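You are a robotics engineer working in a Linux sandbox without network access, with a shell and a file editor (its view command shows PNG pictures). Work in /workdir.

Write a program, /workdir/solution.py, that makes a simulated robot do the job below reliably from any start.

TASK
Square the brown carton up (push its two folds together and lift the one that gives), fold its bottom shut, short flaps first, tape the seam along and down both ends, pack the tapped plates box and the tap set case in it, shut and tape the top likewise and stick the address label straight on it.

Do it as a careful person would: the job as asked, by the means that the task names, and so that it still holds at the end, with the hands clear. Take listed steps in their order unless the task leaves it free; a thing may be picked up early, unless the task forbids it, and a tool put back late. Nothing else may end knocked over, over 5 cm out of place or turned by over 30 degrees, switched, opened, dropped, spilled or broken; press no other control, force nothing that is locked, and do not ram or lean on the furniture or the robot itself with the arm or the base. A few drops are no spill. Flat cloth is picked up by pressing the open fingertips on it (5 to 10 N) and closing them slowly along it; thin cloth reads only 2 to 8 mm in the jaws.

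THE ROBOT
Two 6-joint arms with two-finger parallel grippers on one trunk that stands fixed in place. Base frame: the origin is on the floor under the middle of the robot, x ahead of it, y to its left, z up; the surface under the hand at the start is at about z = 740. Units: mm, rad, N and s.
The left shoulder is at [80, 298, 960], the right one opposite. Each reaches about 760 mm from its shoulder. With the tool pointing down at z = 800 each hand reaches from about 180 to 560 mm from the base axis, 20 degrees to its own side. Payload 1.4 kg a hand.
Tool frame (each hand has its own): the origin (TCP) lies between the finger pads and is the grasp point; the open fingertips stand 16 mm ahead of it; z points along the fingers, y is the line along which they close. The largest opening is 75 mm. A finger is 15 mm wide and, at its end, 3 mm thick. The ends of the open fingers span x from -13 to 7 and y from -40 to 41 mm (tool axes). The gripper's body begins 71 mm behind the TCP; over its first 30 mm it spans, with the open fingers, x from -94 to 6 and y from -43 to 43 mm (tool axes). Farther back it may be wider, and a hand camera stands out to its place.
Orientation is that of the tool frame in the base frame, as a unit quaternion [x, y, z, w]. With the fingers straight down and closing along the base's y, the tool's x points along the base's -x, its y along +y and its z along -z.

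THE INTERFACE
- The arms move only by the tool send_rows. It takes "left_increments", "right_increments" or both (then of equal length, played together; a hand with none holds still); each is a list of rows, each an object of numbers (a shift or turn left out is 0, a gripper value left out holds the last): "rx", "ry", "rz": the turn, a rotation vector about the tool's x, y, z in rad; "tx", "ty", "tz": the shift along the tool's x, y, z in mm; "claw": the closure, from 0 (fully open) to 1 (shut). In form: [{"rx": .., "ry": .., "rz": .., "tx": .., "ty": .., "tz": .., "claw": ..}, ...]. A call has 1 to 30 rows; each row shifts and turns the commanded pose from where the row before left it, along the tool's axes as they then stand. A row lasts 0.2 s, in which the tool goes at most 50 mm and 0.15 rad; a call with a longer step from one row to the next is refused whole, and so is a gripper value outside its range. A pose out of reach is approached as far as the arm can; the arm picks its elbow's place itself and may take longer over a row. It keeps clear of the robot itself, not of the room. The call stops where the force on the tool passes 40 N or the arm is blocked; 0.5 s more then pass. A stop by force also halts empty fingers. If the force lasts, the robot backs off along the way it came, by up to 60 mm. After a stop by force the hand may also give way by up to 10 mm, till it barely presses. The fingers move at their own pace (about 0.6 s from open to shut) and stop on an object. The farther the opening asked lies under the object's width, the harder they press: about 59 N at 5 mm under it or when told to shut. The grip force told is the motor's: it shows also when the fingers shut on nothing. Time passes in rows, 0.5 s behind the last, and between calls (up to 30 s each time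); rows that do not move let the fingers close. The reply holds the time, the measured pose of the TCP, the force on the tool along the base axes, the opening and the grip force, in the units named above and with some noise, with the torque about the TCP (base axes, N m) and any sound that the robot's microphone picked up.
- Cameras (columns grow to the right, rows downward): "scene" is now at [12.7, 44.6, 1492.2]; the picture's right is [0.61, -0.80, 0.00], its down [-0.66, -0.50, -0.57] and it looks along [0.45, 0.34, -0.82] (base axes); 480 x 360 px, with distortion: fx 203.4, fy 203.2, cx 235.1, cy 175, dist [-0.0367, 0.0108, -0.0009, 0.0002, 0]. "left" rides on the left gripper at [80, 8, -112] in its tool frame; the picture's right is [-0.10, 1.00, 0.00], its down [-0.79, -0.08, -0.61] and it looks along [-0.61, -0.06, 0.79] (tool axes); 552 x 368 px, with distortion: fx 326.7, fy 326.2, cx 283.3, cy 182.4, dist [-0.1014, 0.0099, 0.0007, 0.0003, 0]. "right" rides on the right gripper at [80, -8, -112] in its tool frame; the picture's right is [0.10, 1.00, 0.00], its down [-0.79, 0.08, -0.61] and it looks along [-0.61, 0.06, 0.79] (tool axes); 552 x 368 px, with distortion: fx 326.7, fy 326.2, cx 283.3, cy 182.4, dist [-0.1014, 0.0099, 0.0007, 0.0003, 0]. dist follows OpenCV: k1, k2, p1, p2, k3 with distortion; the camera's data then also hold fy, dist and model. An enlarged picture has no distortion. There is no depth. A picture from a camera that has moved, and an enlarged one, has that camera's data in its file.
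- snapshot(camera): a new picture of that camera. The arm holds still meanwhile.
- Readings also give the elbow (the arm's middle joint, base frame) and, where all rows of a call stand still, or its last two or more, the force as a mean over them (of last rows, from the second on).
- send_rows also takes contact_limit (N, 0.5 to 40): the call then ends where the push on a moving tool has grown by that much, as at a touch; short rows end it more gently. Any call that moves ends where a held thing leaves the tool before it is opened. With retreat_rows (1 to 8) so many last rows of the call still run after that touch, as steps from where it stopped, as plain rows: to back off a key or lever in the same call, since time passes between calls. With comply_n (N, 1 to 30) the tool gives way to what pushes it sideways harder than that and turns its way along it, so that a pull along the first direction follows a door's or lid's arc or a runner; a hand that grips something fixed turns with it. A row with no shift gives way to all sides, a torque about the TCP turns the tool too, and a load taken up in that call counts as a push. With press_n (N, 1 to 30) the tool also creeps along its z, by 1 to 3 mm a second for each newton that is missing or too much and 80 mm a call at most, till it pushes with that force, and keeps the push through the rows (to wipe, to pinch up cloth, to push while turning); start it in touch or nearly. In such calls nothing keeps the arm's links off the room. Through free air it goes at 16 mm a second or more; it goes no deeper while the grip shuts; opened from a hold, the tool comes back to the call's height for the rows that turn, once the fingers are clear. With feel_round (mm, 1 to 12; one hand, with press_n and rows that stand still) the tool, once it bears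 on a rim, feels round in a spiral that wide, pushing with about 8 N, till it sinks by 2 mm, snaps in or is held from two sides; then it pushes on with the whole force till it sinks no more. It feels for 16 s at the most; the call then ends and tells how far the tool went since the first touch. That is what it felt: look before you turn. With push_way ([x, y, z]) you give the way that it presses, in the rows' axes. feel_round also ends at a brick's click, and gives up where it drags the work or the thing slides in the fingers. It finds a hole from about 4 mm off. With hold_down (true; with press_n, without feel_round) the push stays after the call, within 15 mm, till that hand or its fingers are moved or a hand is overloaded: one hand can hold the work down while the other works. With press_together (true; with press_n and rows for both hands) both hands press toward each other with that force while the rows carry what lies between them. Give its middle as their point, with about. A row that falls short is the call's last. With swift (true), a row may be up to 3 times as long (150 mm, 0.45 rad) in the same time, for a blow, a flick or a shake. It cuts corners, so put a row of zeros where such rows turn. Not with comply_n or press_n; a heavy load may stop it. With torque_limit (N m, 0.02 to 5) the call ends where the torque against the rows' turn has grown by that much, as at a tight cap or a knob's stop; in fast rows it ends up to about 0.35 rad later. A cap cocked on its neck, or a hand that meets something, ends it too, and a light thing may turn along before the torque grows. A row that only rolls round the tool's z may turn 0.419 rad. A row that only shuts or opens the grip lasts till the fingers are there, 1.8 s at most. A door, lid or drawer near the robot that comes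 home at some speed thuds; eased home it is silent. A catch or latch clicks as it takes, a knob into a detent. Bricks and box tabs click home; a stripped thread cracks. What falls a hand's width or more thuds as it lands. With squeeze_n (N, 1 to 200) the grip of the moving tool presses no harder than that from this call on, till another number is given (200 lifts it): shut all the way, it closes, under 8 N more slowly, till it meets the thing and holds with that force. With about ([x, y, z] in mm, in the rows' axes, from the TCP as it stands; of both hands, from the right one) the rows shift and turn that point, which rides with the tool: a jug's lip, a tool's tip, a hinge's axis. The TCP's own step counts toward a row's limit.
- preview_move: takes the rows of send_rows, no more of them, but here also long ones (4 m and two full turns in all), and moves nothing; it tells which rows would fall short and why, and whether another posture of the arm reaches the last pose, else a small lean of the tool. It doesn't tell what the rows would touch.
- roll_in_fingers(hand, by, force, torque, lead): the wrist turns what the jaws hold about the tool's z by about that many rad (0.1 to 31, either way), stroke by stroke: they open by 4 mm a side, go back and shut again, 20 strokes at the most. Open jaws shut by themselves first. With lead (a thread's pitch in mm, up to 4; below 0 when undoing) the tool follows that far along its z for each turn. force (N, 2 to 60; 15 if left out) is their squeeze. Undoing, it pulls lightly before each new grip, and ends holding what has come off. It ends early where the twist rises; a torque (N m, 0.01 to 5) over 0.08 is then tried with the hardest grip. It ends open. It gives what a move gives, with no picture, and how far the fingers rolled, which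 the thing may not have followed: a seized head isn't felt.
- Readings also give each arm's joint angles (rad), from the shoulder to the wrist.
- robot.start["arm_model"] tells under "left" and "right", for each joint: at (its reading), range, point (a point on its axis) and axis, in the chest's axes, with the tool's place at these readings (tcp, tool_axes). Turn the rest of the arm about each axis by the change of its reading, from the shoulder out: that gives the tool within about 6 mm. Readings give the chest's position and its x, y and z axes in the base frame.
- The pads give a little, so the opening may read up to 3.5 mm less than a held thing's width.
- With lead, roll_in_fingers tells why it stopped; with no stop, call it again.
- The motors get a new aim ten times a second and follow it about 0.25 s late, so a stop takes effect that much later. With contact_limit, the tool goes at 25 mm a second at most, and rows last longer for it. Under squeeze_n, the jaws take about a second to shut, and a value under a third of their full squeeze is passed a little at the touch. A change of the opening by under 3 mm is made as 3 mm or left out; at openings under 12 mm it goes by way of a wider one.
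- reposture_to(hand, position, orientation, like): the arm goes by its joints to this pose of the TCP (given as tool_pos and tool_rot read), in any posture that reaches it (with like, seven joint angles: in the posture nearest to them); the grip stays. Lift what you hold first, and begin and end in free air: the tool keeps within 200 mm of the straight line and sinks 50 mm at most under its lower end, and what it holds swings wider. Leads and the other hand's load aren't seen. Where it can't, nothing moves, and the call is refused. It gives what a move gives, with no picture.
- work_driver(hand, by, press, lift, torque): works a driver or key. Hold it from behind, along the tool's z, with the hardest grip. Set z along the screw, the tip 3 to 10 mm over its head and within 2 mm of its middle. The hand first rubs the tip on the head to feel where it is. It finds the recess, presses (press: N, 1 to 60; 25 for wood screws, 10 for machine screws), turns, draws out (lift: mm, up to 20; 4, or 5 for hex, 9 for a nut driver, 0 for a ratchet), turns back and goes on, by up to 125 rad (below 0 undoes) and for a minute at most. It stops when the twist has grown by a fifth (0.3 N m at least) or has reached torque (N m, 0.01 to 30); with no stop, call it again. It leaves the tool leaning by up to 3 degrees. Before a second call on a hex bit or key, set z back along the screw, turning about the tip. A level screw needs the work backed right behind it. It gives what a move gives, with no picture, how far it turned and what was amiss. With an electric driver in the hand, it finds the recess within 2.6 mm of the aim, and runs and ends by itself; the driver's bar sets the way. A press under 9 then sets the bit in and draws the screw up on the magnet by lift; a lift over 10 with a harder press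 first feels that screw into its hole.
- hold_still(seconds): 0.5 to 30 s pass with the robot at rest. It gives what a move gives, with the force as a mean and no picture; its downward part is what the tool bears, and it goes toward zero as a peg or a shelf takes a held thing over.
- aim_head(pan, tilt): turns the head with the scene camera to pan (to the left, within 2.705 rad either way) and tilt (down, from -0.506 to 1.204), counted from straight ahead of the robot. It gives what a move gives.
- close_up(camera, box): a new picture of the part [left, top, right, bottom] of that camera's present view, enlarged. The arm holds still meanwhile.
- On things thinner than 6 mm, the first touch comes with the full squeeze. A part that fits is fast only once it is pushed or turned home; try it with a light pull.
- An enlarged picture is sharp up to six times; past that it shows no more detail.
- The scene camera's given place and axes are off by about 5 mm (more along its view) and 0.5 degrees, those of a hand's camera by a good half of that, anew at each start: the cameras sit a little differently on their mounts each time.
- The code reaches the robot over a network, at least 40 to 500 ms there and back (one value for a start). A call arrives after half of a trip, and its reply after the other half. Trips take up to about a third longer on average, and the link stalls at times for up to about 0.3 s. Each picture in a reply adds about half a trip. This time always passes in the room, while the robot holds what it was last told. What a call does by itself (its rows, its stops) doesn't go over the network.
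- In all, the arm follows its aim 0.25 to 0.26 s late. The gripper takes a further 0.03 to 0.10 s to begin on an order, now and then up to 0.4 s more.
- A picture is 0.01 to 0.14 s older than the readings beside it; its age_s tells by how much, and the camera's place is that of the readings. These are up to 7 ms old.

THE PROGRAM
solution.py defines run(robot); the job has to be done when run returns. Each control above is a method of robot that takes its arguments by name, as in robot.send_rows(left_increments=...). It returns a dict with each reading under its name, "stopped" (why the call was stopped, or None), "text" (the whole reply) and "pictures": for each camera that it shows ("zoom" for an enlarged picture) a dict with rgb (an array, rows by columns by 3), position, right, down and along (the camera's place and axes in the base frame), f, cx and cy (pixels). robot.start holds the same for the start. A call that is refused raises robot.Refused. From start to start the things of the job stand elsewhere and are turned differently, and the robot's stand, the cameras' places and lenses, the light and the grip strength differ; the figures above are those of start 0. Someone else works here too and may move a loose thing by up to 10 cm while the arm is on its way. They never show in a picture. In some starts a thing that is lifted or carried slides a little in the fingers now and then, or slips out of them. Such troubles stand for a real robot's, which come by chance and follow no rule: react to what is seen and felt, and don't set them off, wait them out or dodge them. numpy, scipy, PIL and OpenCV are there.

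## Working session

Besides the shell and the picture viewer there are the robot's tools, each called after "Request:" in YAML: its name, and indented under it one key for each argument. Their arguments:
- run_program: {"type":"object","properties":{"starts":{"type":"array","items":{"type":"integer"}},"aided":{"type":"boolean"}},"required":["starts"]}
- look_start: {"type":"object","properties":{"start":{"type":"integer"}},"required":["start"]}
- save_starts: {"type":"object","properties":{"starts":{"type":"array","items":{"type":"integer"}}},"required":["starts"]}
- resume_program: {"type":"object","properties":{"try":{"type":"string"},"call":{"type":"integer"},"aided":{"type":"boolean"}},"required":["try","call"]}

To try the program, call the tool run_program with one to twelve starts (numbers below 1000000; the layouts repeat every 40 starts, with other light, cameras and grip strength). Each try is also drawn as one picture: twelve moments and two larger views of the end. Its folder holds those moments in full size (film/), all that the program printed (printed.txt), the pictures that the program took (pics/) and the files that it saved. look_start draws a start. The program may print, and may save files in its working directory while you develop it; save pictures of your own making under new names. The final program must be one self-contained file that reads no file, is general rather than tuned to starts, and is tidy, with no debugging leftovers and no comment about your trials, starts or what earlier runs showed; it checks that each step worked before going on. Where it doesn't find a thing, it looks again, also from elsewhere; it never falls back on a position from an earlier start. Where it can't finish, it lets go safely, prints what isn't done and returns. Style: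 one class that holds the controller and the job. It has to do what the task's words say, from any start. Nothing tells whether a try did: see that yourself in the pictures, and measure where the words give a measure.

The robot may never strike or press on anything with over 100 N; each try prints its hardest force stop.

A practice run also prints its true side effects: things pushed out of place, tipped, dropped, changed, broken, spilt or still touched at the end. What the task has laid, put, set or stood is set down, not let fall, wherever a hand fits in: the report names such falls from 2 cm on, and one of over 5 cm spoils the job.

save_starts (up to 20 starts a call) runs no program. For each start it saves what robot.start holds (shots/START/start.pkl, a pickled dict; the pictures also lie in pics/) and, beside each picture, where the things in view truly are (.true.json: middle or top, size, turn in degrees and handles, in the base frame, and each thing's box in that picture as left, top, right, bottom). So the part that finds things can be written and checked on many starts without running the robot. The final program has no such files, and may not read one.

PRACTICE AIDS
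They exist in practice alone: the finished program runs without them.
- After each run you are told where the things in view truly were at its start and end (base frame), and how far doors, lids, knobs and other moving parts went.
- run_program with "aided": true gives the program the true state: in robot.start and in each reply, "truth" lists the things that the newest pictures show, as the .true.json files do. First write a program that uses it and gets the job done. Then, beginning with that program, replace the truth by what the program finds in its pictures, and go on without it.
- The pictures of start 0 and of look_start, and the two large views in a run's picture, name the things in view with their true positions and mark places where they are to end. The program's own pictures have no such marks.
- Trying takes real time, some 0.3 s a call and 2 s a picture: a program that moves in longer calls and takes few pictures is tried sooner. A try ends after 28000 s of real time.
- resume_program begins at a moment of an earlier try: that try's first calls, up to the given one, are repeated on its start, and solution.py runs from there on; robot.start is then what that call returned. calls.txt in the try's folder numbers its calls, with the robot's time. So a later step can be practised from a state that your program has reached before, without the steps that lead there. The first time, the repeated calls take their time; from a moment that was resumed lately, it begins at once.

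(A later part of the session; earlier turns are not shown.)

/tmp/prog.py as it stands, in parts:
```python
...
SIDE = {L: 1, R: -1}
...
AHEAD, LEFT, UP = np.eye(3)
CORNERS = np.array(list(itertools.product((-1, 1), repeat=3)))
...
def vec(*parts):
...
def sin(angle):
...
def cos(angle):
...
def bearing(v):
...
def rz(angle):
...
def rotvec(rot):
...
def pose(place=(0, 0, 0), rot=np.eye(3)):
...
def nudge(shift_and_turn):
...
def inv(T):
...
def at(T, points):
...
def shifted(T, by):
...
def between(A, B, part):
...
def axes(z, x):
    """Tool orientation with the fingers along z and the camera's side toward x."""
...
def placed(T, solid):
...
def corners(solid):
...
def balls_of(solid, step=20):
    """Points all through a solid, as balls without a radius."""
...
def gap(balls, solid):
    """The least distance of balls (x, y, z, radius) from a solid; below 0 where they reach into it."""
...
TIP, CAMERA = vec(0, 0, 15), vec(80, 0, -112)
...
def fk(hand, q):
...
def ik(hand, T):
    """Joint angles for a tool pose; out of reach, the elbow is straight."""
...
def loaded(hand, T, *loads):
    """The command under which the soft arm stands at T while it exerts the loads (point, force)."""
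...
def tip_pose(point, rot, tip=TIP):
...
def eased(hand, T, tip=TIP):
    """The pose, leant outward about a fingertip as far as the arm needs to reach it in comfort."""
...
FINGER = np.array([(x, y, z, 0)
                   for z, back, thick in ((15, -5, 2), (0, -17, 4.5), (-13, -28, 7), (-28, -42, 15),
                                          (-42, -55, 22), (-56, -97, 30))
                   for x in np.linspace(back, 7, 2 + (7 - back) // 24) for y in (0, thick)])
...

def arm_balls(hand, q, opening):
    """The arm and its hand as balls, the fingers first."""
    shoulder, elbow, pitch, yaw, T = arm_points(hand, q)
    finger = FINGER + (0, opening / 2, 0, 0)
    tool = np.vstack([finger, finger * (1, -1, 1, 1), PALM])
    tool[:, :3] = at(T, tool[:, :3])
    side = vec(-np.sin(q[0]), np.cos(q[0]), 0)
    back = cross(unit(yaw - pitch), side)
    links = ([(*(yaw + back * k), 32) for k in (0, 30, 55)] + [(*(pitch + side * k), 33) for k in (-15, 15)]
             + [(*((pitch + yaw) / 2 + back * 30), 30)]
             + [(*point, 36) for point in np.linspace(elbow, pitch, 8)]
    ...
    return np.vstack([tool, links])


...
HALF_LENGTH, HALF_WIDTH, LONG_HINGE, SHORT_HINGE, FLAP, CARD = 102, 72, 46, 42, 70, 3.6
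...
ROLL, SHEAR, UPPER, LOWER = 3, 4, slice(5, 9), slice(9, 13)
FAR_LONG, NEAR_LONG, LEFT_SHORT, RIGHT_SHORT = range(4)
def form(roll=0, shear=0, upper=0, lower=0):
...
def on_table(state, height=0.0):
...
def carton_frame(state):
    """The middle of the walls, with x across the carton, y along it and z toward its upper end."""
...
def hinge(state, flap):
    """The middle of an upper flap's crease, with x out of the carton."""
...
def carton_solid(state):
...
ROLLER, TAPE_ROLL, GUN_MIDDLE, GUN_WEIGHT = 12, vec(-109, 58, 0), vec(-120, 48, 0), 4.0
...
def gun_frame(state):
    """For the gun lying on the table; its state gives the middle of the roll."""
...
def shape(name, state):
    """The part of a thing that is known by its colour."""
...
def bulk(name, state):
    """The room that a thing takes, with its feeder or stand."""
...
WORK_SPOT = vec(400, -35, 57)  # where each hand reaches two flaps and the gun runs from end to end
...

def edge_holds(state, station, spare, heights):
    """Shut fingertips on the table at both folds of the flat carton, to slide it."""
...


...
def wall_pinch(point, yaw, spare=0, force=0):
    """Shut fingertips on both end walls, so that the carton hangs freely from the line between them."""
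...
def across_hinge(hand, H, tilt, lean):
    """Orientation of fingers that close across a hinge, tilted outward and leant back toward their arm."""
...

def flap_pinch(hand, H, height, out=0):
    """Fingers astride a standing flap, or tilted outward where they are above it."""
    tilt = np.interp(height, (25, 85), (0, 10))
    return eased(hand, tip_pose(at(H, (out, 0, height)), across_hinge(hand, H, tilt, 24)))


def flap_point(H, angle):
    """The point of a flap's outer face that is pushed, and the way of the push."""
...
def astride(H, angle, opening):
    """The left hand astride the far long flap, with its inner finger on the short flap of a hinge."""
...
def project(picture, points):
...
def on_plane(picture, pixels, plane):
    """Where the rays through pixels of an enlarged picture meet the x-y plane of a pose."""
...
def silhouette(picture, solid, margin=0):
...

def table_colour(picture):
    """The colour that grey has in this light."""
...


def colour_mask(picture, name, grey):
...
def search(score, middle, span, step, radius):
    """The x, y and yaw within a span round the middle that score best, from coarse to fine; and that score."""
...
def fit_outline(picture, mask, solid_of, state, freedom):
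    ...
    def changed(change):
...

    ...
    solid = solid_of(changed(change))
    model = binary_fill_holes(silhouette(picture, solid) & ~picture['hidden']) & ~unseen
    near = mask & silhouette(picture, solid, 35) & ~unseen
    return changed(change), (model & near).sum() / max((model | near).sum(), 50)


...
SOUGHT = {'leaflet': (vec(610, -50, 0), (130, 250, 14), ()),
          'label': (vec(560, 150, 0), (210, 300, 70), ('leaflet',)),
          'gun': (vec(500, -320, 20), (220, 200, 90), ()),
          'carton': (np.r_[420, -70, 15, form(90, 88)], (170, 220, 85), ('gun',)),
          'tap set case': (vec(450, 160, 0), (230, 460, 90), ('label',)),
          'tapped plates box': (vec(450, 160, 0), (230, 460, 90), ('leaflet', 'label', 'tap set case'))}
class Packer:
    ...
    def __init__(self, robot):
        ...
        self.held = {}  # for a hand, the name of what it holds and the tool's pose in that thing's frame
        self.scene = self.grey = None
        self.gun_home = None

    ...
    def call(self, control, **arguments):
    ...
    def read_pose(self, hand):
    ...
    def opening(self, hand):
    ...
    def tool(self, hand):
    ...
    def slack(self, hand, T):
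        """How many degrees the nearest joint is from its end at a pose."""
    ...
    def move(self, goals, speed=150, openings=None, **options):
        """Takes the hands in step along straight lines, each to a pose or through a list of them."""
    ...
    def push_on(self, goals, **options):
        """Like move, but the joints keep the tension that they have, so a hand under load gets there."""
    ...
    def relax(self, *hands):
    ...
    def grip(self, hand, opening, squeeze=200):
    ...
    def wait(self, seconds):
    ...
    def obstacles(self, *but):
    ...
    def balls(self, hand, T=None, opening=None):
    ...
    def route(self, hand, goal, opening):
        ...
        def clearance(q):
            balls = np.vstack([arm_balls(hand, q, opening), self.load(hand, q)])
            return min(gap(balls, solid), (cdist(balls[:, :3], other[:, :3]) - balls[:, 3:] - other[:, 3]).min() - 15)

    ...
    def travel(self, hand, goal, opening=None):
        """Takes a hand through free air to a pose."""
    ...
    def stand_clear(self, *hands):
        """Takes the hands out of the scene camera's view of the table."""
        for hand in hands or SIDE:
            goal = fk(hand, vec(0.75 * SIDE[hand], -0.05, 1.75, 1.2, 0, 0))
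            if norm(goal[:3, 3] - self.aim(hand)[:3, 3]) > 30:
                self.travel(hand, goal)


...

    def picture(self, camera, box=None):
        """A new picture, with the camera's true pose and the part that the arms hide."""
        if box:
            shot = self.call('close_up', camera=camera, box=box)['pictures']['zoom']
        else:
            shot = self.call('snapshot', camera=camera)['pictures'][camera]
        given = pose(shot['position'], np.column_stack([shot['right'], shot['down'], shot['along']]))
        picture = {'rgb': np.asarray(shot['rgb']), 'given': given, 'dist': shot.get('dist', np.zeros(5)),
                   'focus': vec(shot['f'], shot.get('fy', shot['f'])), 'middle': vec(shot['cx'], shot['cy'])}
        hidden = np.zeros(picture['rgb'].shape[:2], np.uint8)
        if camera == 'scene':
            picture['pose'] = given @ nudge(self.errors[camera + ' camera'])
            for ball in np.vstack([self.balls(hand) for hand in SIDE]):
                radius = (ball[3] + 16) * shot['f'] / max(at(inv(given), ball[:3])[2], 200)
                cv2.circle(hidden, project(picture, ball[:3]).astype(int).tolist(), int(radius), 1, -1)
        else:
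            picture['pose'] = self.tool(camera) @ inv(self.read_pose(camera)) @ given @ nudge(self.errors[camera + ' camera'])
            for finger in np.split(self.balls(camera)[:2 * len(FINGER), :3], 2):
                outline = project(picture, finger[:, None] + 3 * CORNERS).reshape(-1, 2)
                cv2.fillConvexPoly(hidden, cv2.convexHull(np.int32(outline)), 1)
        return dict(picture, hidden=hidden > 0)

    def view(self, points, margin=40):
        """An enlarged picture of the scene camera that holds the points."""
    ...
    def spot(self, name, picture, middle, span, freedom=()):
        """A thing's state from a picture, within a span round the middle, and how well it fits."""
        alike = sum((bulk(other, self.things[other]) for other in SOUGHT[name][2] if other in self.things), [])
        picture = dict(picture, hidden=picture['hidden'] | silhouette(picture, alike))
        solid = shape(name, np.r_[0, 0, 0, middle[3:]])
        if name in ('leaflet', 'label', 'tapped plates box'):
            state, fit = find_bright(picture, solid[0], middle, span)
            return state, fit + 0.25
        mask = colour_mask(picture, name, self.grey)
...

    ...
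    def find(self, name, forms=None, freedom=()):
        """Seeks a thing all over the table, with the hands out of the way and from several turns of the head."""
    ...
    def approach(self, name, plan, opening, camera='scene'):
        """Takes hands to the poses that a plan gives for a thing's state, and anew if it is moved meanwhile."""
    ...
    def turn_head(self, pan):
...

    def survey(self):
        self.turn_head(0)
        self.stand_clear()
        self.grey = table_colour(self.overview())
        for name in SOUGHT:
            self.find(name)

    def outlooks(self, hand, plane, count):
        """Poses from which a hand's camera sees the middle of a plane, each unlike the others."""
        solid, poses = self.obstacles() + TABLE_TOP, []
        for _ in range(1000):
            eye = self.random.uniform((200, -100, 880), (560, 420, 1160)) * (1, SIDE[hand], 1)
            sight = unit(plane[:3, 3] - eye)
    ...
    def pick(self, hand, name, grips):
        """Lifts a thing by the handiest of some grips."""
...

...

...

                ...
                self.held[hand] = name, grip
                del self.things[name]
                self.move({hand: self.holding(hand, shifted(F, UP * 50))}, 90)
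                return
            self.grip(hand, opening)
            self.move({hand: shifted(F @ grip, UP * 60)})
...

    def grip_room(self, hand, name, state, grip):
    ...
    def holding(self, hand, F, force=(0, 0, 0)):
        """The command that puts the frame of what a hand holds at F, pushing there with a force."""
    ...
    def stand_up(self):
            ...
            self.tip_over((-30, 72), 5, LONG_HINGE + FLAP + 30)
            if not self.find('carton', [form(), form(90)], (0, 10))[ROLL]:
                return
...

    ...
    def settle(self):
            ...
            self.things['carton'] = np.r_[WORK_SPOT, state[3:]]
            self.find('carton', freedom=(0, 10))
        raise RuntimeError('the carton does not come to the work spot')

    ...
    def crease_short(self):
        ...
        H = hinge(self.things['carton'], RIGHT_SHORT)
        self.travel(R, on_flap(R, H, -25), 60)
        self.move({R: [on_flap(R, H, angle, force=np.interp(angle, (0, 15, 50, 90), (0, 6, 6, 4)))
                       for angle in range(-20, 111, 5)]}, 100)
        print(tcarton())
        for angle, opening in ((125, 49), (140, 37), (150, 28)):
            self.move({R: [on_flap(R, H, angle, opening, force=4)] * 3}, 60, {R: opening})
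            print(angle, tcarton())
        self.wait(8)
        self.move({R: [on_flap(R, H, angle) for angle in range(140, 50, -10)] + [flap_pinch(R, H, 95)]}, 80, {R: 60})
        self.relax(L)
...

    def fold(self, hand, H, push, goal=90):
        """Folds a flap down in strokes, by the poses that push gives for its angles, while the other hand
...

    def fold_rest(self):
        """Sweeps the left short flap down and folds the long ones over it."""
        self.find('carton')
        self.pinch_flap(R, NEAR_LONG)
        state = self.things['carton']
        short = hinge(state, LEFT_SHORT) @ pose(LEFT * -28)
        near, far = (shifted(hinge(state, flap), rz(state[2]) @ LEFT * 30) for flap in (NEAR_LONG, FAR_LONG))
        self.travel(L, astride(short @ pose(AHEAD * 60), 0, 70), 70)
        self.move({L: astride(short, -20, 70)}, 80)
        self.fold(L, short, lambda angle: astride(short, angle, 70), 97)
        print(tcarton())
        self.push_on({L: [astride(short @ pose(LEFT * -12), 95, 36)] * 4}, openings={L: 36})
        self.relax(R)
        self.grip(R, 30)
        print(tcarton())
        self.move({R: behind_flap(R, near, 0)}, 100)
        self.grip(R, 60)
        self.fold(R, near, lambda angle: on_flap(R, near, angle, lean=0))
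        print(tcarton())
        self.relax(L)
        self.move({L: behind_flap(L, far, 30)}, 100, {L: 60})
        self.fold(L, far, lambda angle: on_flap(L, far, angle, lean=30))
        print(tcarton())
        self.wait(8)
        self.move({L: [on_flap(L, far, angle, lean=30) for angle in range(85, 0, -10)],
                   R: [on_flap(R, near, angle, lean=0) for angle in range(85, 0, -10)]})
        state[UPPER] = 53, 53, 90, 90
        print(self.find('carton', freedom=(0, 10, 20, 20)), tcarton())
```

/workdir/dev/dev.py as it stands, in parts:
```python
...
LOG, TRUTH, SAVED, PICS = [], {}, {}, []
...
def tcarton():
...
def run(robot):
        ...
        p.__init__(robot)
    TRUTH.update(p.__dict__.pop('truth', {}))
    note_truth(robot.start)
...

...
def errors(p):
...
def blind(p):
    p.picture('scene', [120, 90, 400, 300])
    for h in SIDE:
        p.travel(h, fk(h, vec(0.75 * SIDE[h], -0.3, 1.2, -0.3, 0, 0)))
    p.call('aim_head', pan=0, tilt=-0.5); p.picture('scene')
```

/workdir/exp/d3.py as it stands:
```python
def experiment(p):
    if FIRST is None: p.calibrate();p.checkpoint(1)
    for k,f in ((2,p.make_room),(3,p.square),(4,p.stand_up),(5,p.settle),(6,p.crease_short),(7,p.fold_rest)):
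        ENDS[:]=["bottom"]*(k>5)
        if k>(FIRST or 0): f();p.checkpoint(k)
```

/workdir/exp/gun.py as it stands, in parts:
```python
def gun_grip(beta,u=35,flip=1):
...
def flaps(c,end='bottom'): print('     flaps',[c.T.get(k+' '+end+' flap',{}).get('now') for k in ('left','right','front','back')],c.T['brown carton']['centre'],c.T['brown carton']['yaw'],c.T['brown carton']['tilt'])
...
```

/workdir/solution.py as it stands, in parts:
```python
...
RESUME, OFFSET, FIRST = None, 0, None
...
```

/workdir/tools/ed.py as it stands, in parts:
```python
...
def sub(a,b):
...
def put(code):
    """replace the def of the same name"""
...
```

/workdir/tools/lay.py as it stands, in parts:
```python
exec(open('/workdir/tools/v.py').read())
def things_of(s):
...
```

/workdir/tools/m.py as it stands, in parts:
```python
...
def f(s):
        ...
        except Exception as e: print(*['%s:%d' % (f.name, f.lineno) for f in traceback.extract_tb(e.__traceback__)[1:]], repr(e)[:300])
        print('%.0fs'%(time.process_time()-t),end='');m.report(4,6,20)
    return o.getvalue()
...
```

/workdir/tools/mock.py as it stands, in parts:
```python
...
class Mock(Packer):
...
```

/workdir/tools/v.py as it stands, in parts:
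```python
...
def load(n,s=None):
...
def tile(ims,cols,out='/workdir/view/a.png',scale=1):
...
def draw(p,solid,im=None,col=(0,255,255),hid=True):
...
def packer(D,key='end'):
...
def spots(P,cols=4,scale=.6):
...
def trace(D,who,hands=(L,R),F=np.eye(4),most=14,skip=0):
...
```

```bash
cd /workdir && cat > exp/d4.py <<'EOF'
def hh(TL,TR,o=60):
    A,B=arm_balls(L,ik(L,TL),o),arm_balls(R,ik(R,TR),o);return (cdist(A[:,:3],B[:,:3])-A[:,3:]-B[:,3]).min()
def experiment(p):
    rng=np.random.default_rng(1);out=[]
    for o in (70,0):
      for h in SIDE: p.travel(h,fk(h,vec(0,0.2,1.5,1.2,0,0)),o)
      n=0
      while n<(260 if o else 60):
        T={h:tip_pose(vec(390,-20,930)+rng.normal(0,35,3),axes(-UP+np.r_[rng.normal((.25,-.15*SIDE[h]),.3),0],rz(rng.uniform(0,360))@AHEAD)) for h in SIDE}
        u=rz(rng.uniform(35,150))@AHEAD
        d=300
        at_=lambda d:{h:shifted(T[h],u*d/2*SIDE[h]) for h in SIDE}
        while d>-100 and hh(*at_(d).values())>75: d-=10
        W=[at_(d-3*k) for k in range(29)]
        if d<=-100 or min(p.slack(h,w[h]) for h in SIDE for w in W[::7])<6: continue
        args={};P={}
        for h in SIDE:
            P[h]=[p.sent[h]]+[w[h] for w in W]
            args[h+'_increments']=[dict(zip(('rx','ry','rz','tx','ty','tz'),np.r_[rotvec(inv(A)@B),(inv(A)@B)[:3,3]].tolist())) for A,B in zip(P[h],P[h][1:])]
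        out.append((o,W,p.robot.preview_move(**args)['text']));n+=1
    pickle.dump(out,open('guard.pkl','wb'));print(out[0][2][:500])
EOF
python3 - <<'EOF'
exec(open('/workdir/tools/ed.py').read())
sub("    for h in SIDE:\n        p.travel(h, fk(h, vec(0.75","    for h in SIDE:\n        if h not in p.held and 1 < p.opening(h) < 5: p.grip(h, 40)\n        p.travel(h, fk(h, vec(0.75")
EOF
./build -r 044_start0 1 exp/d4.py
```

```text
resume 044_start0 145
```

Request:
resume_program:
  try: "044_start0"
  call: 145

```text
start 0: the program ran to its end; ended at 380 s after 329 calls; force stops 0; side effects: none; picture: runs/051_start0/film.png
truly, at the start (base frame, mm): brown carton middle [467.0, 84.0, 742.0], turned -106.0 degrees; tapped plates box middle [304.0, 335.0, 762.0], turned 59.0 degrees; brown carton inside top [429.0, 95.0, 813.0], turned -106.0 degrees; tap set case middle [484.0, 260.0, 754.0], turned 171.0 degrees; address label middle [638.0, 216.0, 815.0], turned -59.0 degrees; brown carton back bottom flap middle [350.0, -28.0, 751.0], turned to 0.0 degrees (shut 90.0, open 0.0); brown carton back wall middle [429.0, -51.0, 751.0], turned to 178.0 degrees (shut 90.0, open 0.0); brown carton front bottom flap middle [389.0, 106.0, 742.0], turned to 0.0 degrees (shut 90.0, open 0.0); brown carton left bottom flap middle [401.0, 134.0, 748.0], turned to 0.0 degrees (shut 90.0, open 0.0); brown carton back top flap middle [507.0, -73.0, 751.0], turned to 0.0 degrees (shut 90.0, open 0.0); brown carton left wall middle [475.0, 113.0, 748.0], turned to 2.0 degrees (shut 90.0, open 0.0); thick washer middle [213.0, 501.0, 774.0], turned 0.0 degrees; brown carton front top flap middle [545.0, 61.0, 742.0], turned to 0.0 degrees (shut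 90.0, open 0.0); brown carton left top flap middle [550.0, 92.0, 748.0], turned to 0.0 degrees (shut 90.0, open 0.0); jig parts board middle [183.0, 615.0, 759.0], turned 0.0 degrees; label feeder middle [660.0, 229.0, 777.0], turned -59.0 degrees
truly, at the end (base frame, mm): tapped plates box middle [304.0, 335.0, 762.0], turned 59.0 degrees; brown carton inside top [429.0, 95.0, 813.0], turned -106.0 degrees; tap set case middle [484.0, 260.0, 754.0], turned 171.0 degrees; address label middle [638.0, 216.0, 815.0], turned -59.0 degrees
truly, parts that move: brown carton back bottom flap turns from 90 (shut) to 0 (open) degrees: 0 at the start, 0 to 0 on the way, 0 at the end; brown carton back wall turns from 90 (shut) to 0 (open) degrees: 178 at the start, 178 to 178 on the way, 178 at the end; brown carton front bottom flap turns from 90 (shut) to 0 (open) degrees: 0 at the start, 0 to 0 on the way, 0 at the end; brown carton left bottom flap turns from 90 (shut) to 0 (open) degrees: 0 at the start, 0 to 0 on the way, 0 at the end; brown carton back top flap turns from 90 (shut) to 0 (open) degrees: 0 at the start, 0 to 0 on the way, 0 at the end; brown carton left wall turns from 90 (shut) to 0 (open) degrees: 2 at the start, 2 to 2 on the way, 2 at the end; brown carton front top flap turns from 90 (shut) to 0 (open) degrees: 0 at the start, 0 to 0 on the way, 0 at the end; brown carton left top flap turns from 90 (shut) to 0 (open) degrees: 0 at the start, 0 to 0 on the way, 0 at the end
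every row is in reach
calls 9 pics 2 cpu 9
```

```bash
cd /workdir && cat > /tmp/g.py <<'EOF'
exec(open('/workdir/tools/v.py').read())
import re,collections
G=pickle.load(open('runs/051_start0/guard.pkl','rb'))
print(collections.Counter(re.sub(r'[\d.,]+ ?','',t)[:110] for o,W,t in G).most_common(4))
print([t for o,W,t in G if 'meet' in t][:1])
EOF
python3 /tmp/g.py
```

```text
[('every row is in reach', 318), ('left hand would fall short: row (row : the arm would meet the other arm; short by mm and rad; another posture ', 2)]
['left hand would fall short: row 1 (row 1: the arm would meet the other arm; short by 8.0 mm and 0.017 rad; another posture of the arm reaches the last pose)']
```

```bash
cd /workdir && cat > exp/d4.py <<'EOF'
def hh(TL,TR,o=60):
    A,B=arm_balls(L,ik(L,TL),o),arm_balls(R,ik(R,TR),o);return (cdist(A[:,:3],B[:,:3])-A[:,3:]-B[:,3]).min()
def experiment(p):
    rng=np.random.default_rng(1);out=[]
    rand=lambda h:tip_pose(vec(390,-40,930)+rng.normal(0,35,3),axes(-UP+np.r_[rng.normal((.25,-.15*SIDE[h]),.3),0],rz(rng.uniform(0,360))@AHEAD))
    for o in [70]*14+[0]*5:
      p.grip(L,o);TR=rand(R)
      while p.slack(R,TR)<10: TR=rand(R)
      p.travel(R,TR,o);p.wait(.5);TR=p.read_pose(R);n=0
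      while n<20:
        T=rand(L);u=rz(rng.uniform(25,165))@AHEAD;d=300
        while d>-100 and hh(shifted(T,u*d),TR)>75: d-=10
        W=[shifted(T,u*(d-3*k)) for k in range(30)]
        if d<=-100 or min(p.slack(L,w) for w in W[::7])<6: continue
        P=[p.sent[L]]+W
        rows=[dict(zip(('rx','ry','rz','tx','ty','tz'),np.r_[rotvec(inv(A)@B),(inv(A)@B)[:3,3]].tolist())) for A,B in zip(P,P[1:])]
        out.append((o,TR,W,p.robot.preview_move(left_increments=rows)['text']));n+=1
    pickle.dump(out,open('guard.pkl','wb'))
EOF
./build -r 044_start0 1 exp/d4.py
```

```text
resume 044_start0 145
```

Request:
resume_program:
  try: "044_start0"
  call: 145

```text
start 0: the program ran to its end; ended at 526 s after 442 calls; force stops 0; side effects: none; picture: runs/052_start0/film.png
truly, at the start (base frame, mm): brown carton middle [467.0, 84.0, 742.0], turned -106.0 degrees; tapped plates box middle [304.0, 335.0, 762.0], turned 59.0 degrees; brown carton inside top [429.0, 95.0, 813.0], turned -106.0 degrees; tap set case middle [484.0, 260.0, 754.0], turned 171.0 degrees; address label middle [638.0, 216.0, 815.0], turned -59.0 degrees; brown carton back bottom flap middle [350.0, -28.0, 751.0], turned to 0.0 degrees (shut 90.0, open 0.0); brown carton back wall middle [429.0, -51.0, 751.0], turned to 178.0 degrees (shut 90.0, open 0.0); brown carton front bottom flap middle [389.0, 106.0, 742.0], turned to 0.0 degrees (shut 90.0, open 0.0); brown carton left bottom flap middle [401.0, 134.0, 748.0], turned to 0.0 degrees (shut 90.0, open 0.0); brown carton back top flap middle [507.0, -73.0, 751.0], turned to 0.0 degrees (shut 90.0, open 0.0); brown carton left wall middle [475.0, 113.0, 748.0], turned to 2.0 degrees (shut 90.0, open 0.0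); thick washer middle [213.0, 501.0, 774.0], turned 0.0 degrees; brown carton front top flap middle [545.0, 61.0, 742.0], turned to 0.0 degrees (shut 90.0, open 0.0); brown carton left top flap middle [550.0, 92.0, 748.0], turned to 0.0 degrees (shut 90.0, open 0.0); jig parts board middle [183.0, 615.0, 759.0], turned 0.0 degrees; label feeder middle [660.0, 229.0, 777.0], turned -59.0 degrees
truly, at the end (base frame, mm): tapped plates box middle [304.0, 335.0, 762.0], turned 59.0 degrees; tap set case middle [484.0, 260.0, 754.0], turned 171.0 degrees; address label middle [638.0, 216.0, 815.0], turned -59.0 degrees
truly, parts that move: brown carton back bottom flap turns from 90 (shut) to 0 (open) degrees: 0 at the start, 0 to 0 on the way, 0 at the end; brown carton back wall turns from 90 (shut) to 0 (open) degrees: 178 at the start, 178 to 178 on the way, 178 at the end; brown carton front bottom flap turns from 90 (shut) to 0 (open) degrees: 0 at the start, 0 to 0 on the way, 0 at the end; brown carton left bottom flap turns from 90 (shut) to 0 (open) degrees: 0 at the start, 0 to 0 on the way, 0 at the end; brown carton back top flap turns from 90 (shut) to 0 (open) degrees: 0 at the start, 0 to 0 on the way, 0 at the end; brown carton left wall turns from 90 (shut) to 0 (open) degrees: 2 at the start, 2 to 2 on the way, 2 at the end; brown carton front top flap turns from 90 (shut) to 0 (open) degrees: 0 at the start, 0 to 0 on the way, 0 at the end; brown carton left top flap turns from 90 (shut) to 0 (open) degrees: 0 at the start, 0 to 0 on the way, 0 at the end
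calls 62 pics 2 cpu 6
```

```bash
cd /workdir && cat > /tmp/g.py <<'EOF'
exec(open('/workdir/tools/v.py').read())
import re,collections
G=pickle.load(open('runs/052_start0/guard.pkl','rb'))
names=['finger']*(2*len(FINGER))+['palm']*12+['motor']*4+['stalk']*7+['cam']+['yawm']*3+['pitchm']*2+['link']+['fore']*8+['upper']*5
S=[];st=collections.defaultdict(list)
for o,TR,W,t in G:
    m=re.search(r'row (\d+): the arm would meet the other',t)
    if not m or m.group(1)=='1': st['none' if not m else 'first'].append(0);continue
    k=int(m.group(1))-1;TL=between(W[k-1],W[k],.5);S.append((o,TL,TR))
    A,B=arm_balls(L,ik(L,TL),o),arm_balls(R,ik(R,TR),o);d=cdist(A[:,:3],B[:,:3])-A[:,3:]-B[:,3];i,j=np.unravel_index(d.argmin(),d.shape)
    st[(o,*sorted((names[i],names[j])))].append(d.min())
if __name__=='__main__':
  for k,v in sorted(st.items(),key=lambda kv:-len(kv[1]))[:22]: print(k,len(v),np.percentile(v,(0,50,100)).round())
EOF
python3 /tmp/g.py
```

```text
none 275 [0. 0. 0.]
(70, 'finger', 'yawm') 13 [-9. 12. 16.]
(70, 'finger', 'palm') 11 [-2.  4. 16.]
(70, 'pitchm', 'yawm') 8 [ 8. 15. 21.]
(70, 'yawm', 'yawm') 8 [ 6. 13. 26.]
(0, 'pitchm', 'yawm') 8 [13. 17. 18.]
(70, 'cam', 'yawm') 6 [-7.  7. 13.]
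(0, 'palm', 'yawm') 6 [-8.  7. 10.]
first 5 [0. 0. 0.]
(0, 'fore', 'yawm') 5 [ 6. 12. 16.]
(0, 'finger', 'yawm') 5 [-3.  6.  9.]
(0, 'yawm', 'yawm') 5 [ 9. 16. 27.]
(70, 'finger', 'finger') 4 [ 6.  8. 11.]
(70, 'finger', 'motor') 3 [10. 10. 12.]
(70, 'fore', 'yawm') 3 [-2. -1. 15.]
(70, 'palm', 'yawm') 2 [-6.  1.  7.]
(0, 'finger', 'palm') 2 [1. 5. 9.]
(70, 'cam', 'finger') 1 [-9. -9. -9.]
(70, 'motor', 'yawm') 1 [5. 5. 5.]
(70, 'finger', 'pitchm') 1 [-2. -2. -2.]
(70, 'finger', 'link') 1 [-3. -3. -3.]
(70, 'fore', 'link') 1 [-10. -10. -10.]
```

```bash
cd /workdir
python3 - <<'EOF'
exec(open('/workdir/tools/ed.py').read())
put('''
def on_flap(hand, H, angle, opening=70, tilt=28, lean=0, force=0):
    """The inner one of two open fingers on a flap's outer face."""
    point, way = flap_point(H, angle)
    rot = across_hinge(hand, H, tilt, lean)
    tip = vec(0, -np.sign(rot[:, 1] @ H[:3, 0]) * (opening / 2 + 2), 15)
    return loaded(hand, eased(hand, tip_pose(point, rot, tip), tip), (point, way * force))
''')
put('''
def flap_pinch(hand, H, height, out=0):
    """Fingers astride a standing flap."""
    return eased(hand, tip_pose(at(H, (out, 0, height)), across_hinge(hand, H, 0, 24)))
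''')
put('''
def behind_flap(): pass
''');sub("def behind_flap(): pass\n\n\n","")
sub("""        self.travel(R, on_flap(R, H, -25), 60)
        self.move({R: [on_flap(R, H, angle, force=np.interp(angle, (0, 15, 50, 90), (0, 6, 6, 4)))
                       for angle in range(-20, 111, 5)]}, 100)
        print(tcarton())
""","""
        def push(angle, opening=60, effort=1):
            force = effort * np.interp(angle, (0, 15, 50, 90), (0, 6, 6, 4))
            return on_flap(R, H, angle, opening, np.interp(angle, (0, 40, 90, 130), (0, 20, 15, 0)), 24, force)

        self.travel(R, push(-25), 60)
        self.move({R: [push(angle) for angle in range(-20, 111, 5)]}, 100)
""")
sub("[on_flap(R, H, angle, opening, force=4)] * 3}, 60, {R: opening})\n            print(angle, tcarton())","[push(angle, opening)] * 3}, 60, {R: opening})")
sub("[on_flap(R, H, angle) for angle in range(140","[push(angle, effort=0) for angle in range(140")
put('''
    def fold_rest(self):
        """Sweeps the left short flap down and folds the long ones over it."""
        def ready(state, out=60, spare=25):
            point = at(carton_frame(state), (22, 0, SHORT_HINGE - 8))
            return {L: astride(hinge(state, LEFT_SHORT) @ pose((out, -22, 0)), 0, 70),
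                    R: wall_pinch(point, state[2], spare)[R]}

        self.find('carton')
        self.grip(L, 70)
        self.grip(R, 0)
        state = self.approach('carton', ready, None)
        short = hinge(state, LEFT_SHORT) @ pose(LEFT * -22)
        near, far = (shifted(hinge(state, flap), rz(state[2]) @ LEFT * 30) for flap in (NEAR_LONG, FAR_LONG))
        self.move(ready(state, 20, 0), 60)
        self.fold(L, short, lambda angle: astride(short, angle, 70), 97)
        print(tcarton())
        self.push_on({L: [astride(short @ pose(LEFT * -10), 95, 44)] * 4}, openings={L: 44})
        self.move({R: ready(state)[R]}, 60)
        state[UPPER][LEFT_SHORT] = 92
        self.travel(R, on_flap(R, near, -20), 70)
        self.fold(R, near, lambda angle: on_flap(R, near, angle))
        print(tcarton())
        self.relax(L)
        self.move({L: [flap_pinch(L, far, 85), flap_pinch(L, far, 85, 60), on_flap(L, far, -20, lean=30)]}, 100, {L: 70})
        self.fold(L, far, lambda angle: on_flap(L, far, angle, lean=30))
        print(tcarton())
        self.wait(8)
        self.move({L: [on_flap(L, far, angle, lean=30) for angle in range(85, 0, -10)],
                   R: [on_flap(R, near, angle) for angle in range(85, 0, -10)]})
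        state[UPPER][:2] = 53
        print(self.find('carton', freedom=(0, 10, 20, 20)), tcarton())
''')
sub("[(*(yaw + back * k), 32) for k in (0, 30, 55)]","[(*(yaw + back * k), 37) for k in (0, 30, 55)]")
sub("- other[:, 3]).min() - 15)","- other[:, 3]).min() - 20)")
EOF
export OMP_NUM_THREADS=1; sed -i 's/m.report(4,6,20)/m.report(4,4,36)/' tools/m.py; python3 tools/m.py "[11]" square stand_up settle crease_short fold_rest; ./build -r 049_start0 6 exp/d3.py
```

```text
11 5s
     ('fold_rest:1248', 'left') [ 24.8 100.2  30.3]

resume 049_start0 268
```

Request:
resume_program:
  try: "049_start0"
  call: 268
  aided: true

```text
start 0: the program ran to its end; ended at 582 s after 47 calls; force stops 0; side effects: none; picture: runs/053_start0/film.png
truly, at the start (base frame, mm): brown carton middle [467.0, 84.0, 742.0], turned -106.0 degrees; tapped plates box middle [304.0, 335.0, 762.0], turned 59.0 degrees; brown carton inside top [429.0, 95.0, 813.0], turned -106.0 degrees; tap set case middle [484.0, 260.0, 754.0], turned 171.0 degrees; address label middle [638.0, 216.0, 815.0], turned -59.0 degrees; brown carton back bottom flap middle [350.0, -28.0, 751.0], turned to 0.0 degrees (shut 90.0, open 0.0); brown carton back wall middle [429.0, -51.0, 751.0], turned to 178.0 degrees (shut 90.0, open 0.0); brown carton front bottom flap middle [389.0, 106.0, 742.0], turned to 0.0 degrees (shut 90.0, open 0.0); brown carton left bottom flap middle [401.0, 134.0, 748.0], turned to 0.0 degrees (shut 90.0, open 0.0); brown carton back top flap middle [507.0, -73.0, 751.0], turned to 0.0 degrees (shut 90.0, open 0.0); brown carton left wall middle [475.0, 113.0, 748.0], turned to 2.0 degrees (shut 90.0, open 0.0); thick washer middle [213.0, 501.0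, 774.0], turned 0.0 degrees; brown carton front top flap middle [545.0, 61.0, 742.0], turned to 0.0 degrees (shut 90.0, open 0.0); brown carton left top flap middle [550.0, 92.0, 748.0], turned to 0.0 degrees (shut 90.0, open 0.0); jig parts board middle [183.0, 615.0, 759.0], turned 0.0 degrees; label feeder middle [660.0, 229.0, 777.0], turned -59.0 degrees
truly, at the end (base frame, mm): brown carton middle [386.0, -101.0, 856.0], turned -29.0 degrees; tapped plates box middle [304.0, 335.0, 762.0], turned 59.0 degrees; brown carton inside top [421.0, -38.0, 896.0], turned -29.0 degrees; tap set case middle [405.0, 461.0, 754.0], turned -180.0 degrees; address label middle [638.0, 216.0, 815.0], turned -59.0 degrees
truly, parts that move: brown carton back bottom flap turns from 90 (shut) to 0 (open) degrees: 0 at the start, 0 to 90.3 on the way, 52.9 at the end; brown carton back wall turns from 90 (shut) to 0 (open) degrees: 178 at the start, 89.7 to 178 on the way, 92.7 at the end; brown carton front bottom flap turns from 90 (shut) to 0 (open) degrees: 0 at the start, 0 to 90.3 on the way, 52.8 at the end; brown carton left bottom flap turns from 90 (shut) to 0 (open) degrees: 0 at the start, -0.8 to 100.4 on the way, 88.6 at the end; brown carton back top flap turns from 90 (shut) to 0 (open) degrees: 0 at the start, -2.9 to 3.6 on the way, 1.1 at the end; brown carton left wall turns from 90 (shut) to 0 (open) degrees: 2 at the start, 2 to 90.3 on the way, 87.3 at the end; brown carton front top flap turns from 90 (shut) to 0 (open) degrees: 0 at the start, -2.2 to 6.2 on the way, 2 at the end; brown carton left top flap turns from 90 (shut) to 0 (open) degrees: 0 at the start, 0 to 1.3 on the way, 1.3 at the end
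5/-5 r56 [1, 0, 6] 17/8 r55 [1, 0, 15] 30/23 r53 [1, 0, 26] 45/40 r50 [1, 0, 40] 62/63 r50 [1, 0, 62] 85/86 r50 [1, 0, 87] 97/95 r49 [1, 0, 99] [424.  -43.5 856.5] yaw 60 tilt 90 wall [89.9] [1, 0, 99, 93]
5/3 r54 [2, 2, 99] 25/18 r53 [13, 2, 100] 40/34 r54 [29, 2, 100] 56/54 r54 [51, 2, 100] 76/73 r54 [73, 2, 99] 90/87 r52 [89, 1, 99] [424.  -38.5 856. ] yaw 61 tilt 90 wall [87.2] [89, 1, 99, 93]
5/1 r53 [90, 5, 90] 23/18 r52 [90, 20, 90] 40/38 r52 [90, 41, 90] 60/58 r51 [90, 62, 90] 80/76 r51 [90, 80, 90] 90/84 r51 [90, 88, 90] 90/86 r49 [90, 90, 90] [424.5 -39.  856. ] yaw 61 tilt 90 wall [87.2] [90, 90, 90, 93]
[417.9 -37.   63.5   0.   -4.5  60.7  29.1  92.   92.    0.    0.    0.    0. ] [423.5 -39.5 856. ] yaw 61 tilt 90 wall [] [53, 53, 89, 93] STALE
calls 47 pics 7 cpu 2
```

```bash
cd /workdir && python3 - <<'EOF'
exec(open('/workdir/tools/v.py').read())
ims=[]
for r,i in((49,6),(53,-3)):
    D=load(r);p=packer(D);q=D['pics'][i];st=q['spots'][0][1].copy();print(q['rgb'].shape)
    if r==53: st[UPPER]=53,53,90,92
    st[SHEAR]=0
    for fr in((),(0,3)):
        s2,fit=p.spot('carton',q,st,(10,10,5),fr);print(s2[:5],fit)
    m=colour_mask(q,'carton',p.grey);im=q['rgb'].copy();im[m&~binary_erosion(m)]=(255,0,0)
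    x,y=project(q,carton_frame(s2)[:3,3]).astype(int)
    ims+=[cv2.resize(a[:,x-150:x+150],None,fx=1.3,fy=1.3) for a in (im,draw(q,carton_solid(s2)))]
tile(ims,4)
EOF
```

```text
(358, 480, 3)
[404.3 -40.3  58.6   0.    0. ] 0.8114918672592325
[403.  -39.3  58.5   0.   -1.7] 0.8112111661413778
(358, 480, 3)
[417.3 -40.3  61.3   0.    0. ] 0.8816810070783707
[416.2 -39.   61.4   0.   -3.4] 0.8959255598057334
```

View /workdir/view/a.png

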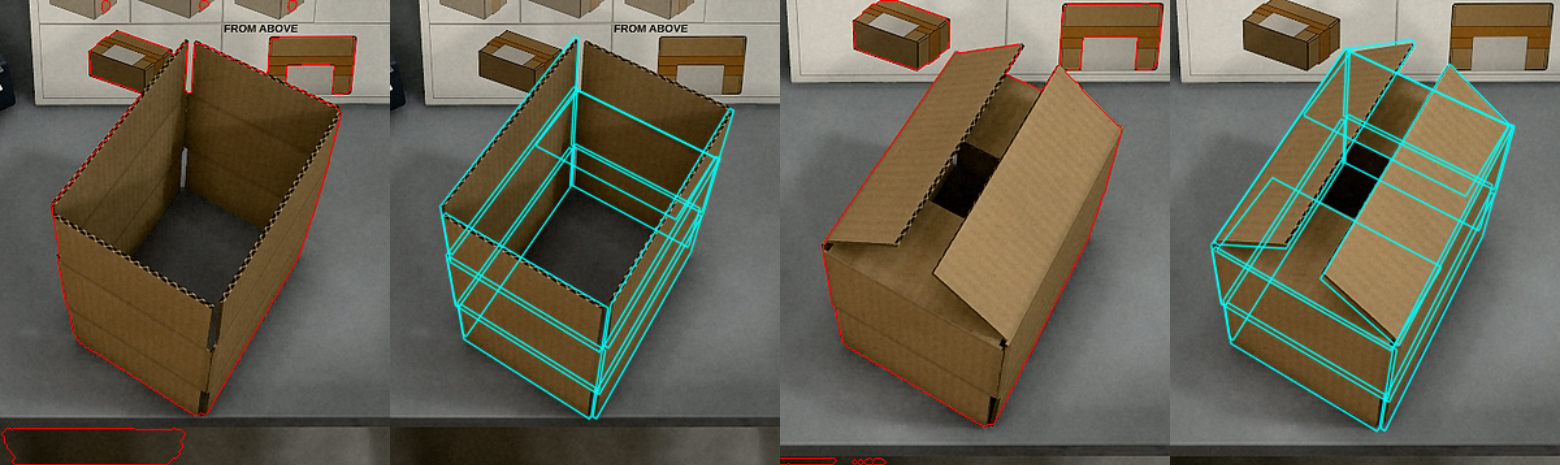

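```bash
cd /workdir && python3 - <<'EOF'
exec(open('/workdir/tools/ed.py').read())
sub("""    model = binary_fill_holes(silhouette(picture, solid) & ~picture['hidden']) & ~unseen
    near = mask & silhouette(picture, solid, 35) & ~unseen
    return changed(change), (model & near).sum() / max((model | near).sum(), 50)
""","""    model = silhouette(picture, solid) & ~unseen
    spilt = mask & silhouette(picture, solid, 35) & ~binary_fill_holes(silhouette(picture, solid, 2)) & ~unseen
    return changed(change), (model & mask).sum() / max((model | spilt).sum(), 50)
""")
sub("""        alike = sum((bulk(other, self.things[other]) for other in SOUGHT[name][2] if other in self.things), [])
        picture = dict(picture, hidden=picture['hidden'] | silhouette(picture, alike))
""","""        alike = sum((bulk(other, self.things[other]) for other in SOUGHT[name][2] if other in self.things), [])
        hidden = picture['hidden'] | silhouette(picture, alike)
        if name == 'carton':
            hidden |= discs(picture, self.drawings, 4)
        picture = dict(picture, hidden=hidden)
""")
sub("def table_colour(",'''def discs(picture, balls, margin):
    mask = np.zeros(picture['rgb'].shape[:2], np.uint8)
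    radii = (balls[:, 3] + margin) * picture['focus'][0] / np.maximum(at(inv(picture['pose']), balls[:, :3])[:, 2], 200)
    for middle, radius in zip(project(picture, balls[:, :3]).astype(int).tolist(), radii):
        cv2.circle(mask, middle, int(radius), 1, -1)
    return mask > 0


def table_colour(''')
put('''
    def picture(self, camera, box=None):
        """A new picture, with the camera's true pose and the part that the arms hide."""
        if box:
            shot = self.call('close_up', camera=camera, box=box)['pictures']['zoom']
        else:
            shot = self.call('snapshot', camera=camera)['pictures'][camera]
        given = pose(shot['position'], np.column_stack([shot['right'], shot['down'], shot['along']]))
        picture = {'rgb': np.asarray(shot['rgb']), 'given': given, 'pose': given @ nudge(self.errors[camera + ' camera']),
                   'focus': vec(shot['f'], shot.get('fy', shot['f'])), 'middle': vec(shot['cx'], shot['cy']),
                   'dist': shot.get('dist', np.zeros(5))}
        if camera == 'scene':
            return dict(picture, hidden=discs(picture, np.vstack([self.balls(hand) for hand in SIDE]), 16))
        picture['pose'] = self.tool(camera) @ inv(self.read_pose(camera)) @ picture['pose']
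        hidden = np.zeros(picture['rgb'].shape[:2], np.uint8)
        for finger in np.split(self.balls(camera)[:2 * len(FINGER), :3], 2):
            outline = project(picture, finger[:, None] + 2 * CORNERS).reshape(-1, 2)
            cv2.fillConvexPoly(hidden, cv2.convexHull(np.int32(outline)), 1)
        return dict(picture, hidden=(hidden > 0) | silhouette(picture, placed(self.tool(camera), RAIL)))
''')
sub("\n\ndef arm_balls(","RAIL = [(pose((-44, 0, -80)), vec(52, 46, 12))]\n\n\ndef arm_balls(")
put('''
    def survey(self):
        self.turn_head(0)
        self.stand_clear()
        overview = self.overview()
        self.grey = table_colour(overview)
        leaflet = shape('leaflet', self.find('leaflet'))
        brown = np.argwhere(colour_mask(overview, 'carton', self.grey) & silhouette(overview, leaflet))[:, ::-1]
        self.drawings = np.pad(on_plane(overview, brown, leaflet[0][0]), ((0, 0), (0, 1)))
        for name in list(SOUGHT)[1:]:
            self.find(name)
''')
sub("self.scene = self.grey = None","self.scene = self.grey = self.drawings = None")
sub("print(self.find('carton', freedom=(0, 10, 20, 20)), tcarton())\n","")
sub("        state[UPPER][:2] = 53\n        ","        state[UPPER][:2] = 53\n")
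sub("self.find('carton', freedom=(0, 10))","self.find('carton', freedom=(0, 3))")
sub("[form(), form(90)], (0, 10))","[form(), form(90)], (0, 3))")
sub("""            goal = fk(hand, vec(0.75 * SIDE[hand], -0.05, 1.75, 1.2, 0, 0))
""","""            goal = fk(hand, vec(0.75 * SIDE[hand], -0.05, 1.75, 1.2, 0, 0))
            if self.held.get(hand, [None])[0] == 'gun':
                goal = fk(hand, vec(-0.3, -0.3, 1.9, 0.45, 0, 0))
""")
sub("def edge_holds(",'''def gun_grip(along, pitch, end):
    """The tool's pose in the gun's frame; at the end 180 the camera's side is toward the roller."""
    return pose((along - 235, 33, -3), axes((sin(pitch), 0, -cos(pitch)), -AHEAD) @ rz(end))


CARRYING_GRIPS = [gun_grip(35, pitch, 0) for pitch in (0, 15)]
TAPING_GRIP = gun_grip(42, 28, 180)


def lid(state):
    """The middle of the standing carton's upper face, with y along the seam."""
    return carton_frame(state) @ pose(UP * (LONG_HINGE + CARD / 2))


def gun_on(state, along, height, slope):
    """The gun's frame in the plane of the seam; its handle rises at a slope toward the end where the tape ends."""
    return lid(state) @ pose((0, along, height), axes(-AHEAD, vec(0, -cos(slope), -sin(slope))))


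def seam_hold(state, height, force=0):
    """The left hand's open fingertips on both long flaps."""
    T = eased(L, lid(state) @ tip_pose(vec(0, 55, height), axes((0, -0.5, -0.87), LEFT)))
    return loaded(L, T, (at(T, TIP), -UP * force))


def side_hold(state, height, force=0):
    """The left hand's shut fingertips on the far long flap, out of the gun's way."""
    T = tip_pose(at(lid(state), (50, 10, height + 2)), axes((-0.1, -0.82, -0.56), -AHEAD))
    return loaded(L, T, (at(T, TIP), -UP * force))


def edge_holds(''')
sub("    TRUTH.update(p.__dict__.pop","    if RESUME and p.drawings is None:\n        p.drawings = np.zeros((0, 4))\n    TRUTH.update(p.__dict__.pop")
EOF
cat > prog/70_tape.py <<'EOF'

    # Taping

    def gun_rest(self):
        """A place for the gun beside the work, turned so that the hand can take it either way round."""
        others = self.obstacles('gun', 'carton') + [(on_table(WORK_SPOT), vec(170, 130, 100))]

        def merit(state):
            return min(gap(balls_of(bulk('gun', state), 40), others) - 15,
                       *(self.slack(R, shifted(gun_frame(state) @ grip, UP * height))
                         for grip in (TAPING_GRIP, *CARRYING_GRIPS) for height in (0, 80)))

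        return max((vec(x, y, yaw) for x in (400, 430, 460) for y in (-330, -355, -380) for yaw in range(30, 81, 10)),
                   key=merit)

    def take_gun(self):
        """Takes the gun for taping. The wrist cannot turn that far as the gun lies at first, so it is laid anew."""
        if self.grip_room(R, 'gun', self.find('gun'), TAPING_GRIP) < 12:
            state = self.pick(R, 'gun', CARRYING_GRIPS)
            if self.gun_home is None:
                self.gun_home = state
            self.put(R, self.gun_rest())
        self.pick(R, 'gun', [TAPING_GRIP])

    def return_gun(self):
        if self.gun_home is not None:
            self.pick(R, 'gun', CARRYING_GRIPS)
            self.put(R, self.gun_home)

    def run_tape(self):
        """Rolls the tape up one end of the carton, along the seam and down the other end, and cuts it."""
        def gun(along, height, slope, ahead=0, down=0):
            return self.holding(R, gun_on(state, along, height, slope), rz(state[2]) @ (0, ahead, -down))

        def roll(*stations, speed=30):
            self.heard = ''
            self.move({R: [gun(*station) for station in stations]}, speed)
            G = inv(lid(state)) @ self.tool(R) @ inv(self.held[R][1])
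            print(stations[-1], G[:3, 3], '%.0f' % bearing(-G[1:3, 0]), self.heard[:60], tcarton())

        wall = HALF_LENGTH + CARD / 2 + ROLLER
        self.find('carton')
        state = self.approach('carton', lambda state: {L: seam_hold(state, 65)}, 50)
        self.move({L: [seam_hold(state, 40, 2), seam_hold(state, 2, 14)]}, 40)
        self.push_on({L: seam_hold(state, 0)}, speed=40)
        self.travel(R, gun(-wall - 25, -58, 103))
        roll((-wall, -58, 103, 5))
        roll((-wall, -5, 103, 4))
        roll((-wall, 28, 100), (-90, 28, 95), (-90, ROLLER, 95, 0, 6))
        roll((-45, ROLLER, 95, 0, 6))
        self.move({L: [seam_hold(state, 0), shifted(seam_hold(state, 45), rz(state[2]) @ LEFT * 40)]}, 80)
        self.travel(L, side_hold(state, 30), 0)
        self.move({L: side_hold(state, 0, 9)}, 40)
        roll((0, ROLLER, 85, 0, 6), (50, ROLLER, 65, 0, 6), (98, ROLLER, 45, 0, 6))
        roll((98, 22, 42), (wall + 10, 22, 40), (wall + 10, -6, 40), (wall, -6, 40, -2))
        roll((wall, -58, 40, -3))
        self.picture(L);self.view(corners(carton_solid(state)))
        for slope in (50, 58, 66, 74):
            roll((wall, -58, slope, -3))
            if 'snap' in self.heard:
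                break
        roll((wall + 35, -58, 55), (wall + 35, 45, 55), speed=60)
        self.move({L: side_hold(state, 40)}, 80)
        state[UPPER] = 90
        self.stand_clear(R, L)
EOF
python3 - <<'EOF'
exec(open('/workdir/tools/ed.py').read())
sub("""                del self.things[name]
                self.move({hand: self.holding(hand, shifted(F, UP * 50))}, 90)
                return
""","""                state = self.things.pop(name)
                self.move({hand: self.holding(hand, shifted(F, UP * 50))}, 90)
                return state
""")
EOF
cat >> tools/mock.py <<'EOF'
def staged(self,lower=0,upper=(53,53,90,90)):
    self.things['carton']=np.r_[WORK_SPOT,form(0,0,upper,lower)]
    self.things['tap set case']=vec(360,460,0);self.things['tapped plates box']=vec(360,340,0)
Mock.staged=staged;Mock.picture=lambda *a:None
EOF
export OMP_NUM_THREADS=1; python3 tools/m.py "[3,15]" staged take_gun run_tape "put(R,m.gun_rest())" "staged(90)" take_gun run_tape "put(R,m.gun_rest())" return_gun; grep -n "def run_tape" /tmp/prog.py
```

```text
3 4s
     ('stand_clear:892', 'right') [ 18.2 -42.   26.8]
     ('run_tape:1346', 'right') [ 34.8 -23.1 183.8]
     ('roll:1337', 'right') [ 23.2 -69.3  41.4]
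15 4s
     ('stand_clear:892', 'right') [ 18.2 -42.   26.8]
     ('roll:1337', 'right') [ 23.2 -69.3  41.4]

1330:    def run_tape(self):
```

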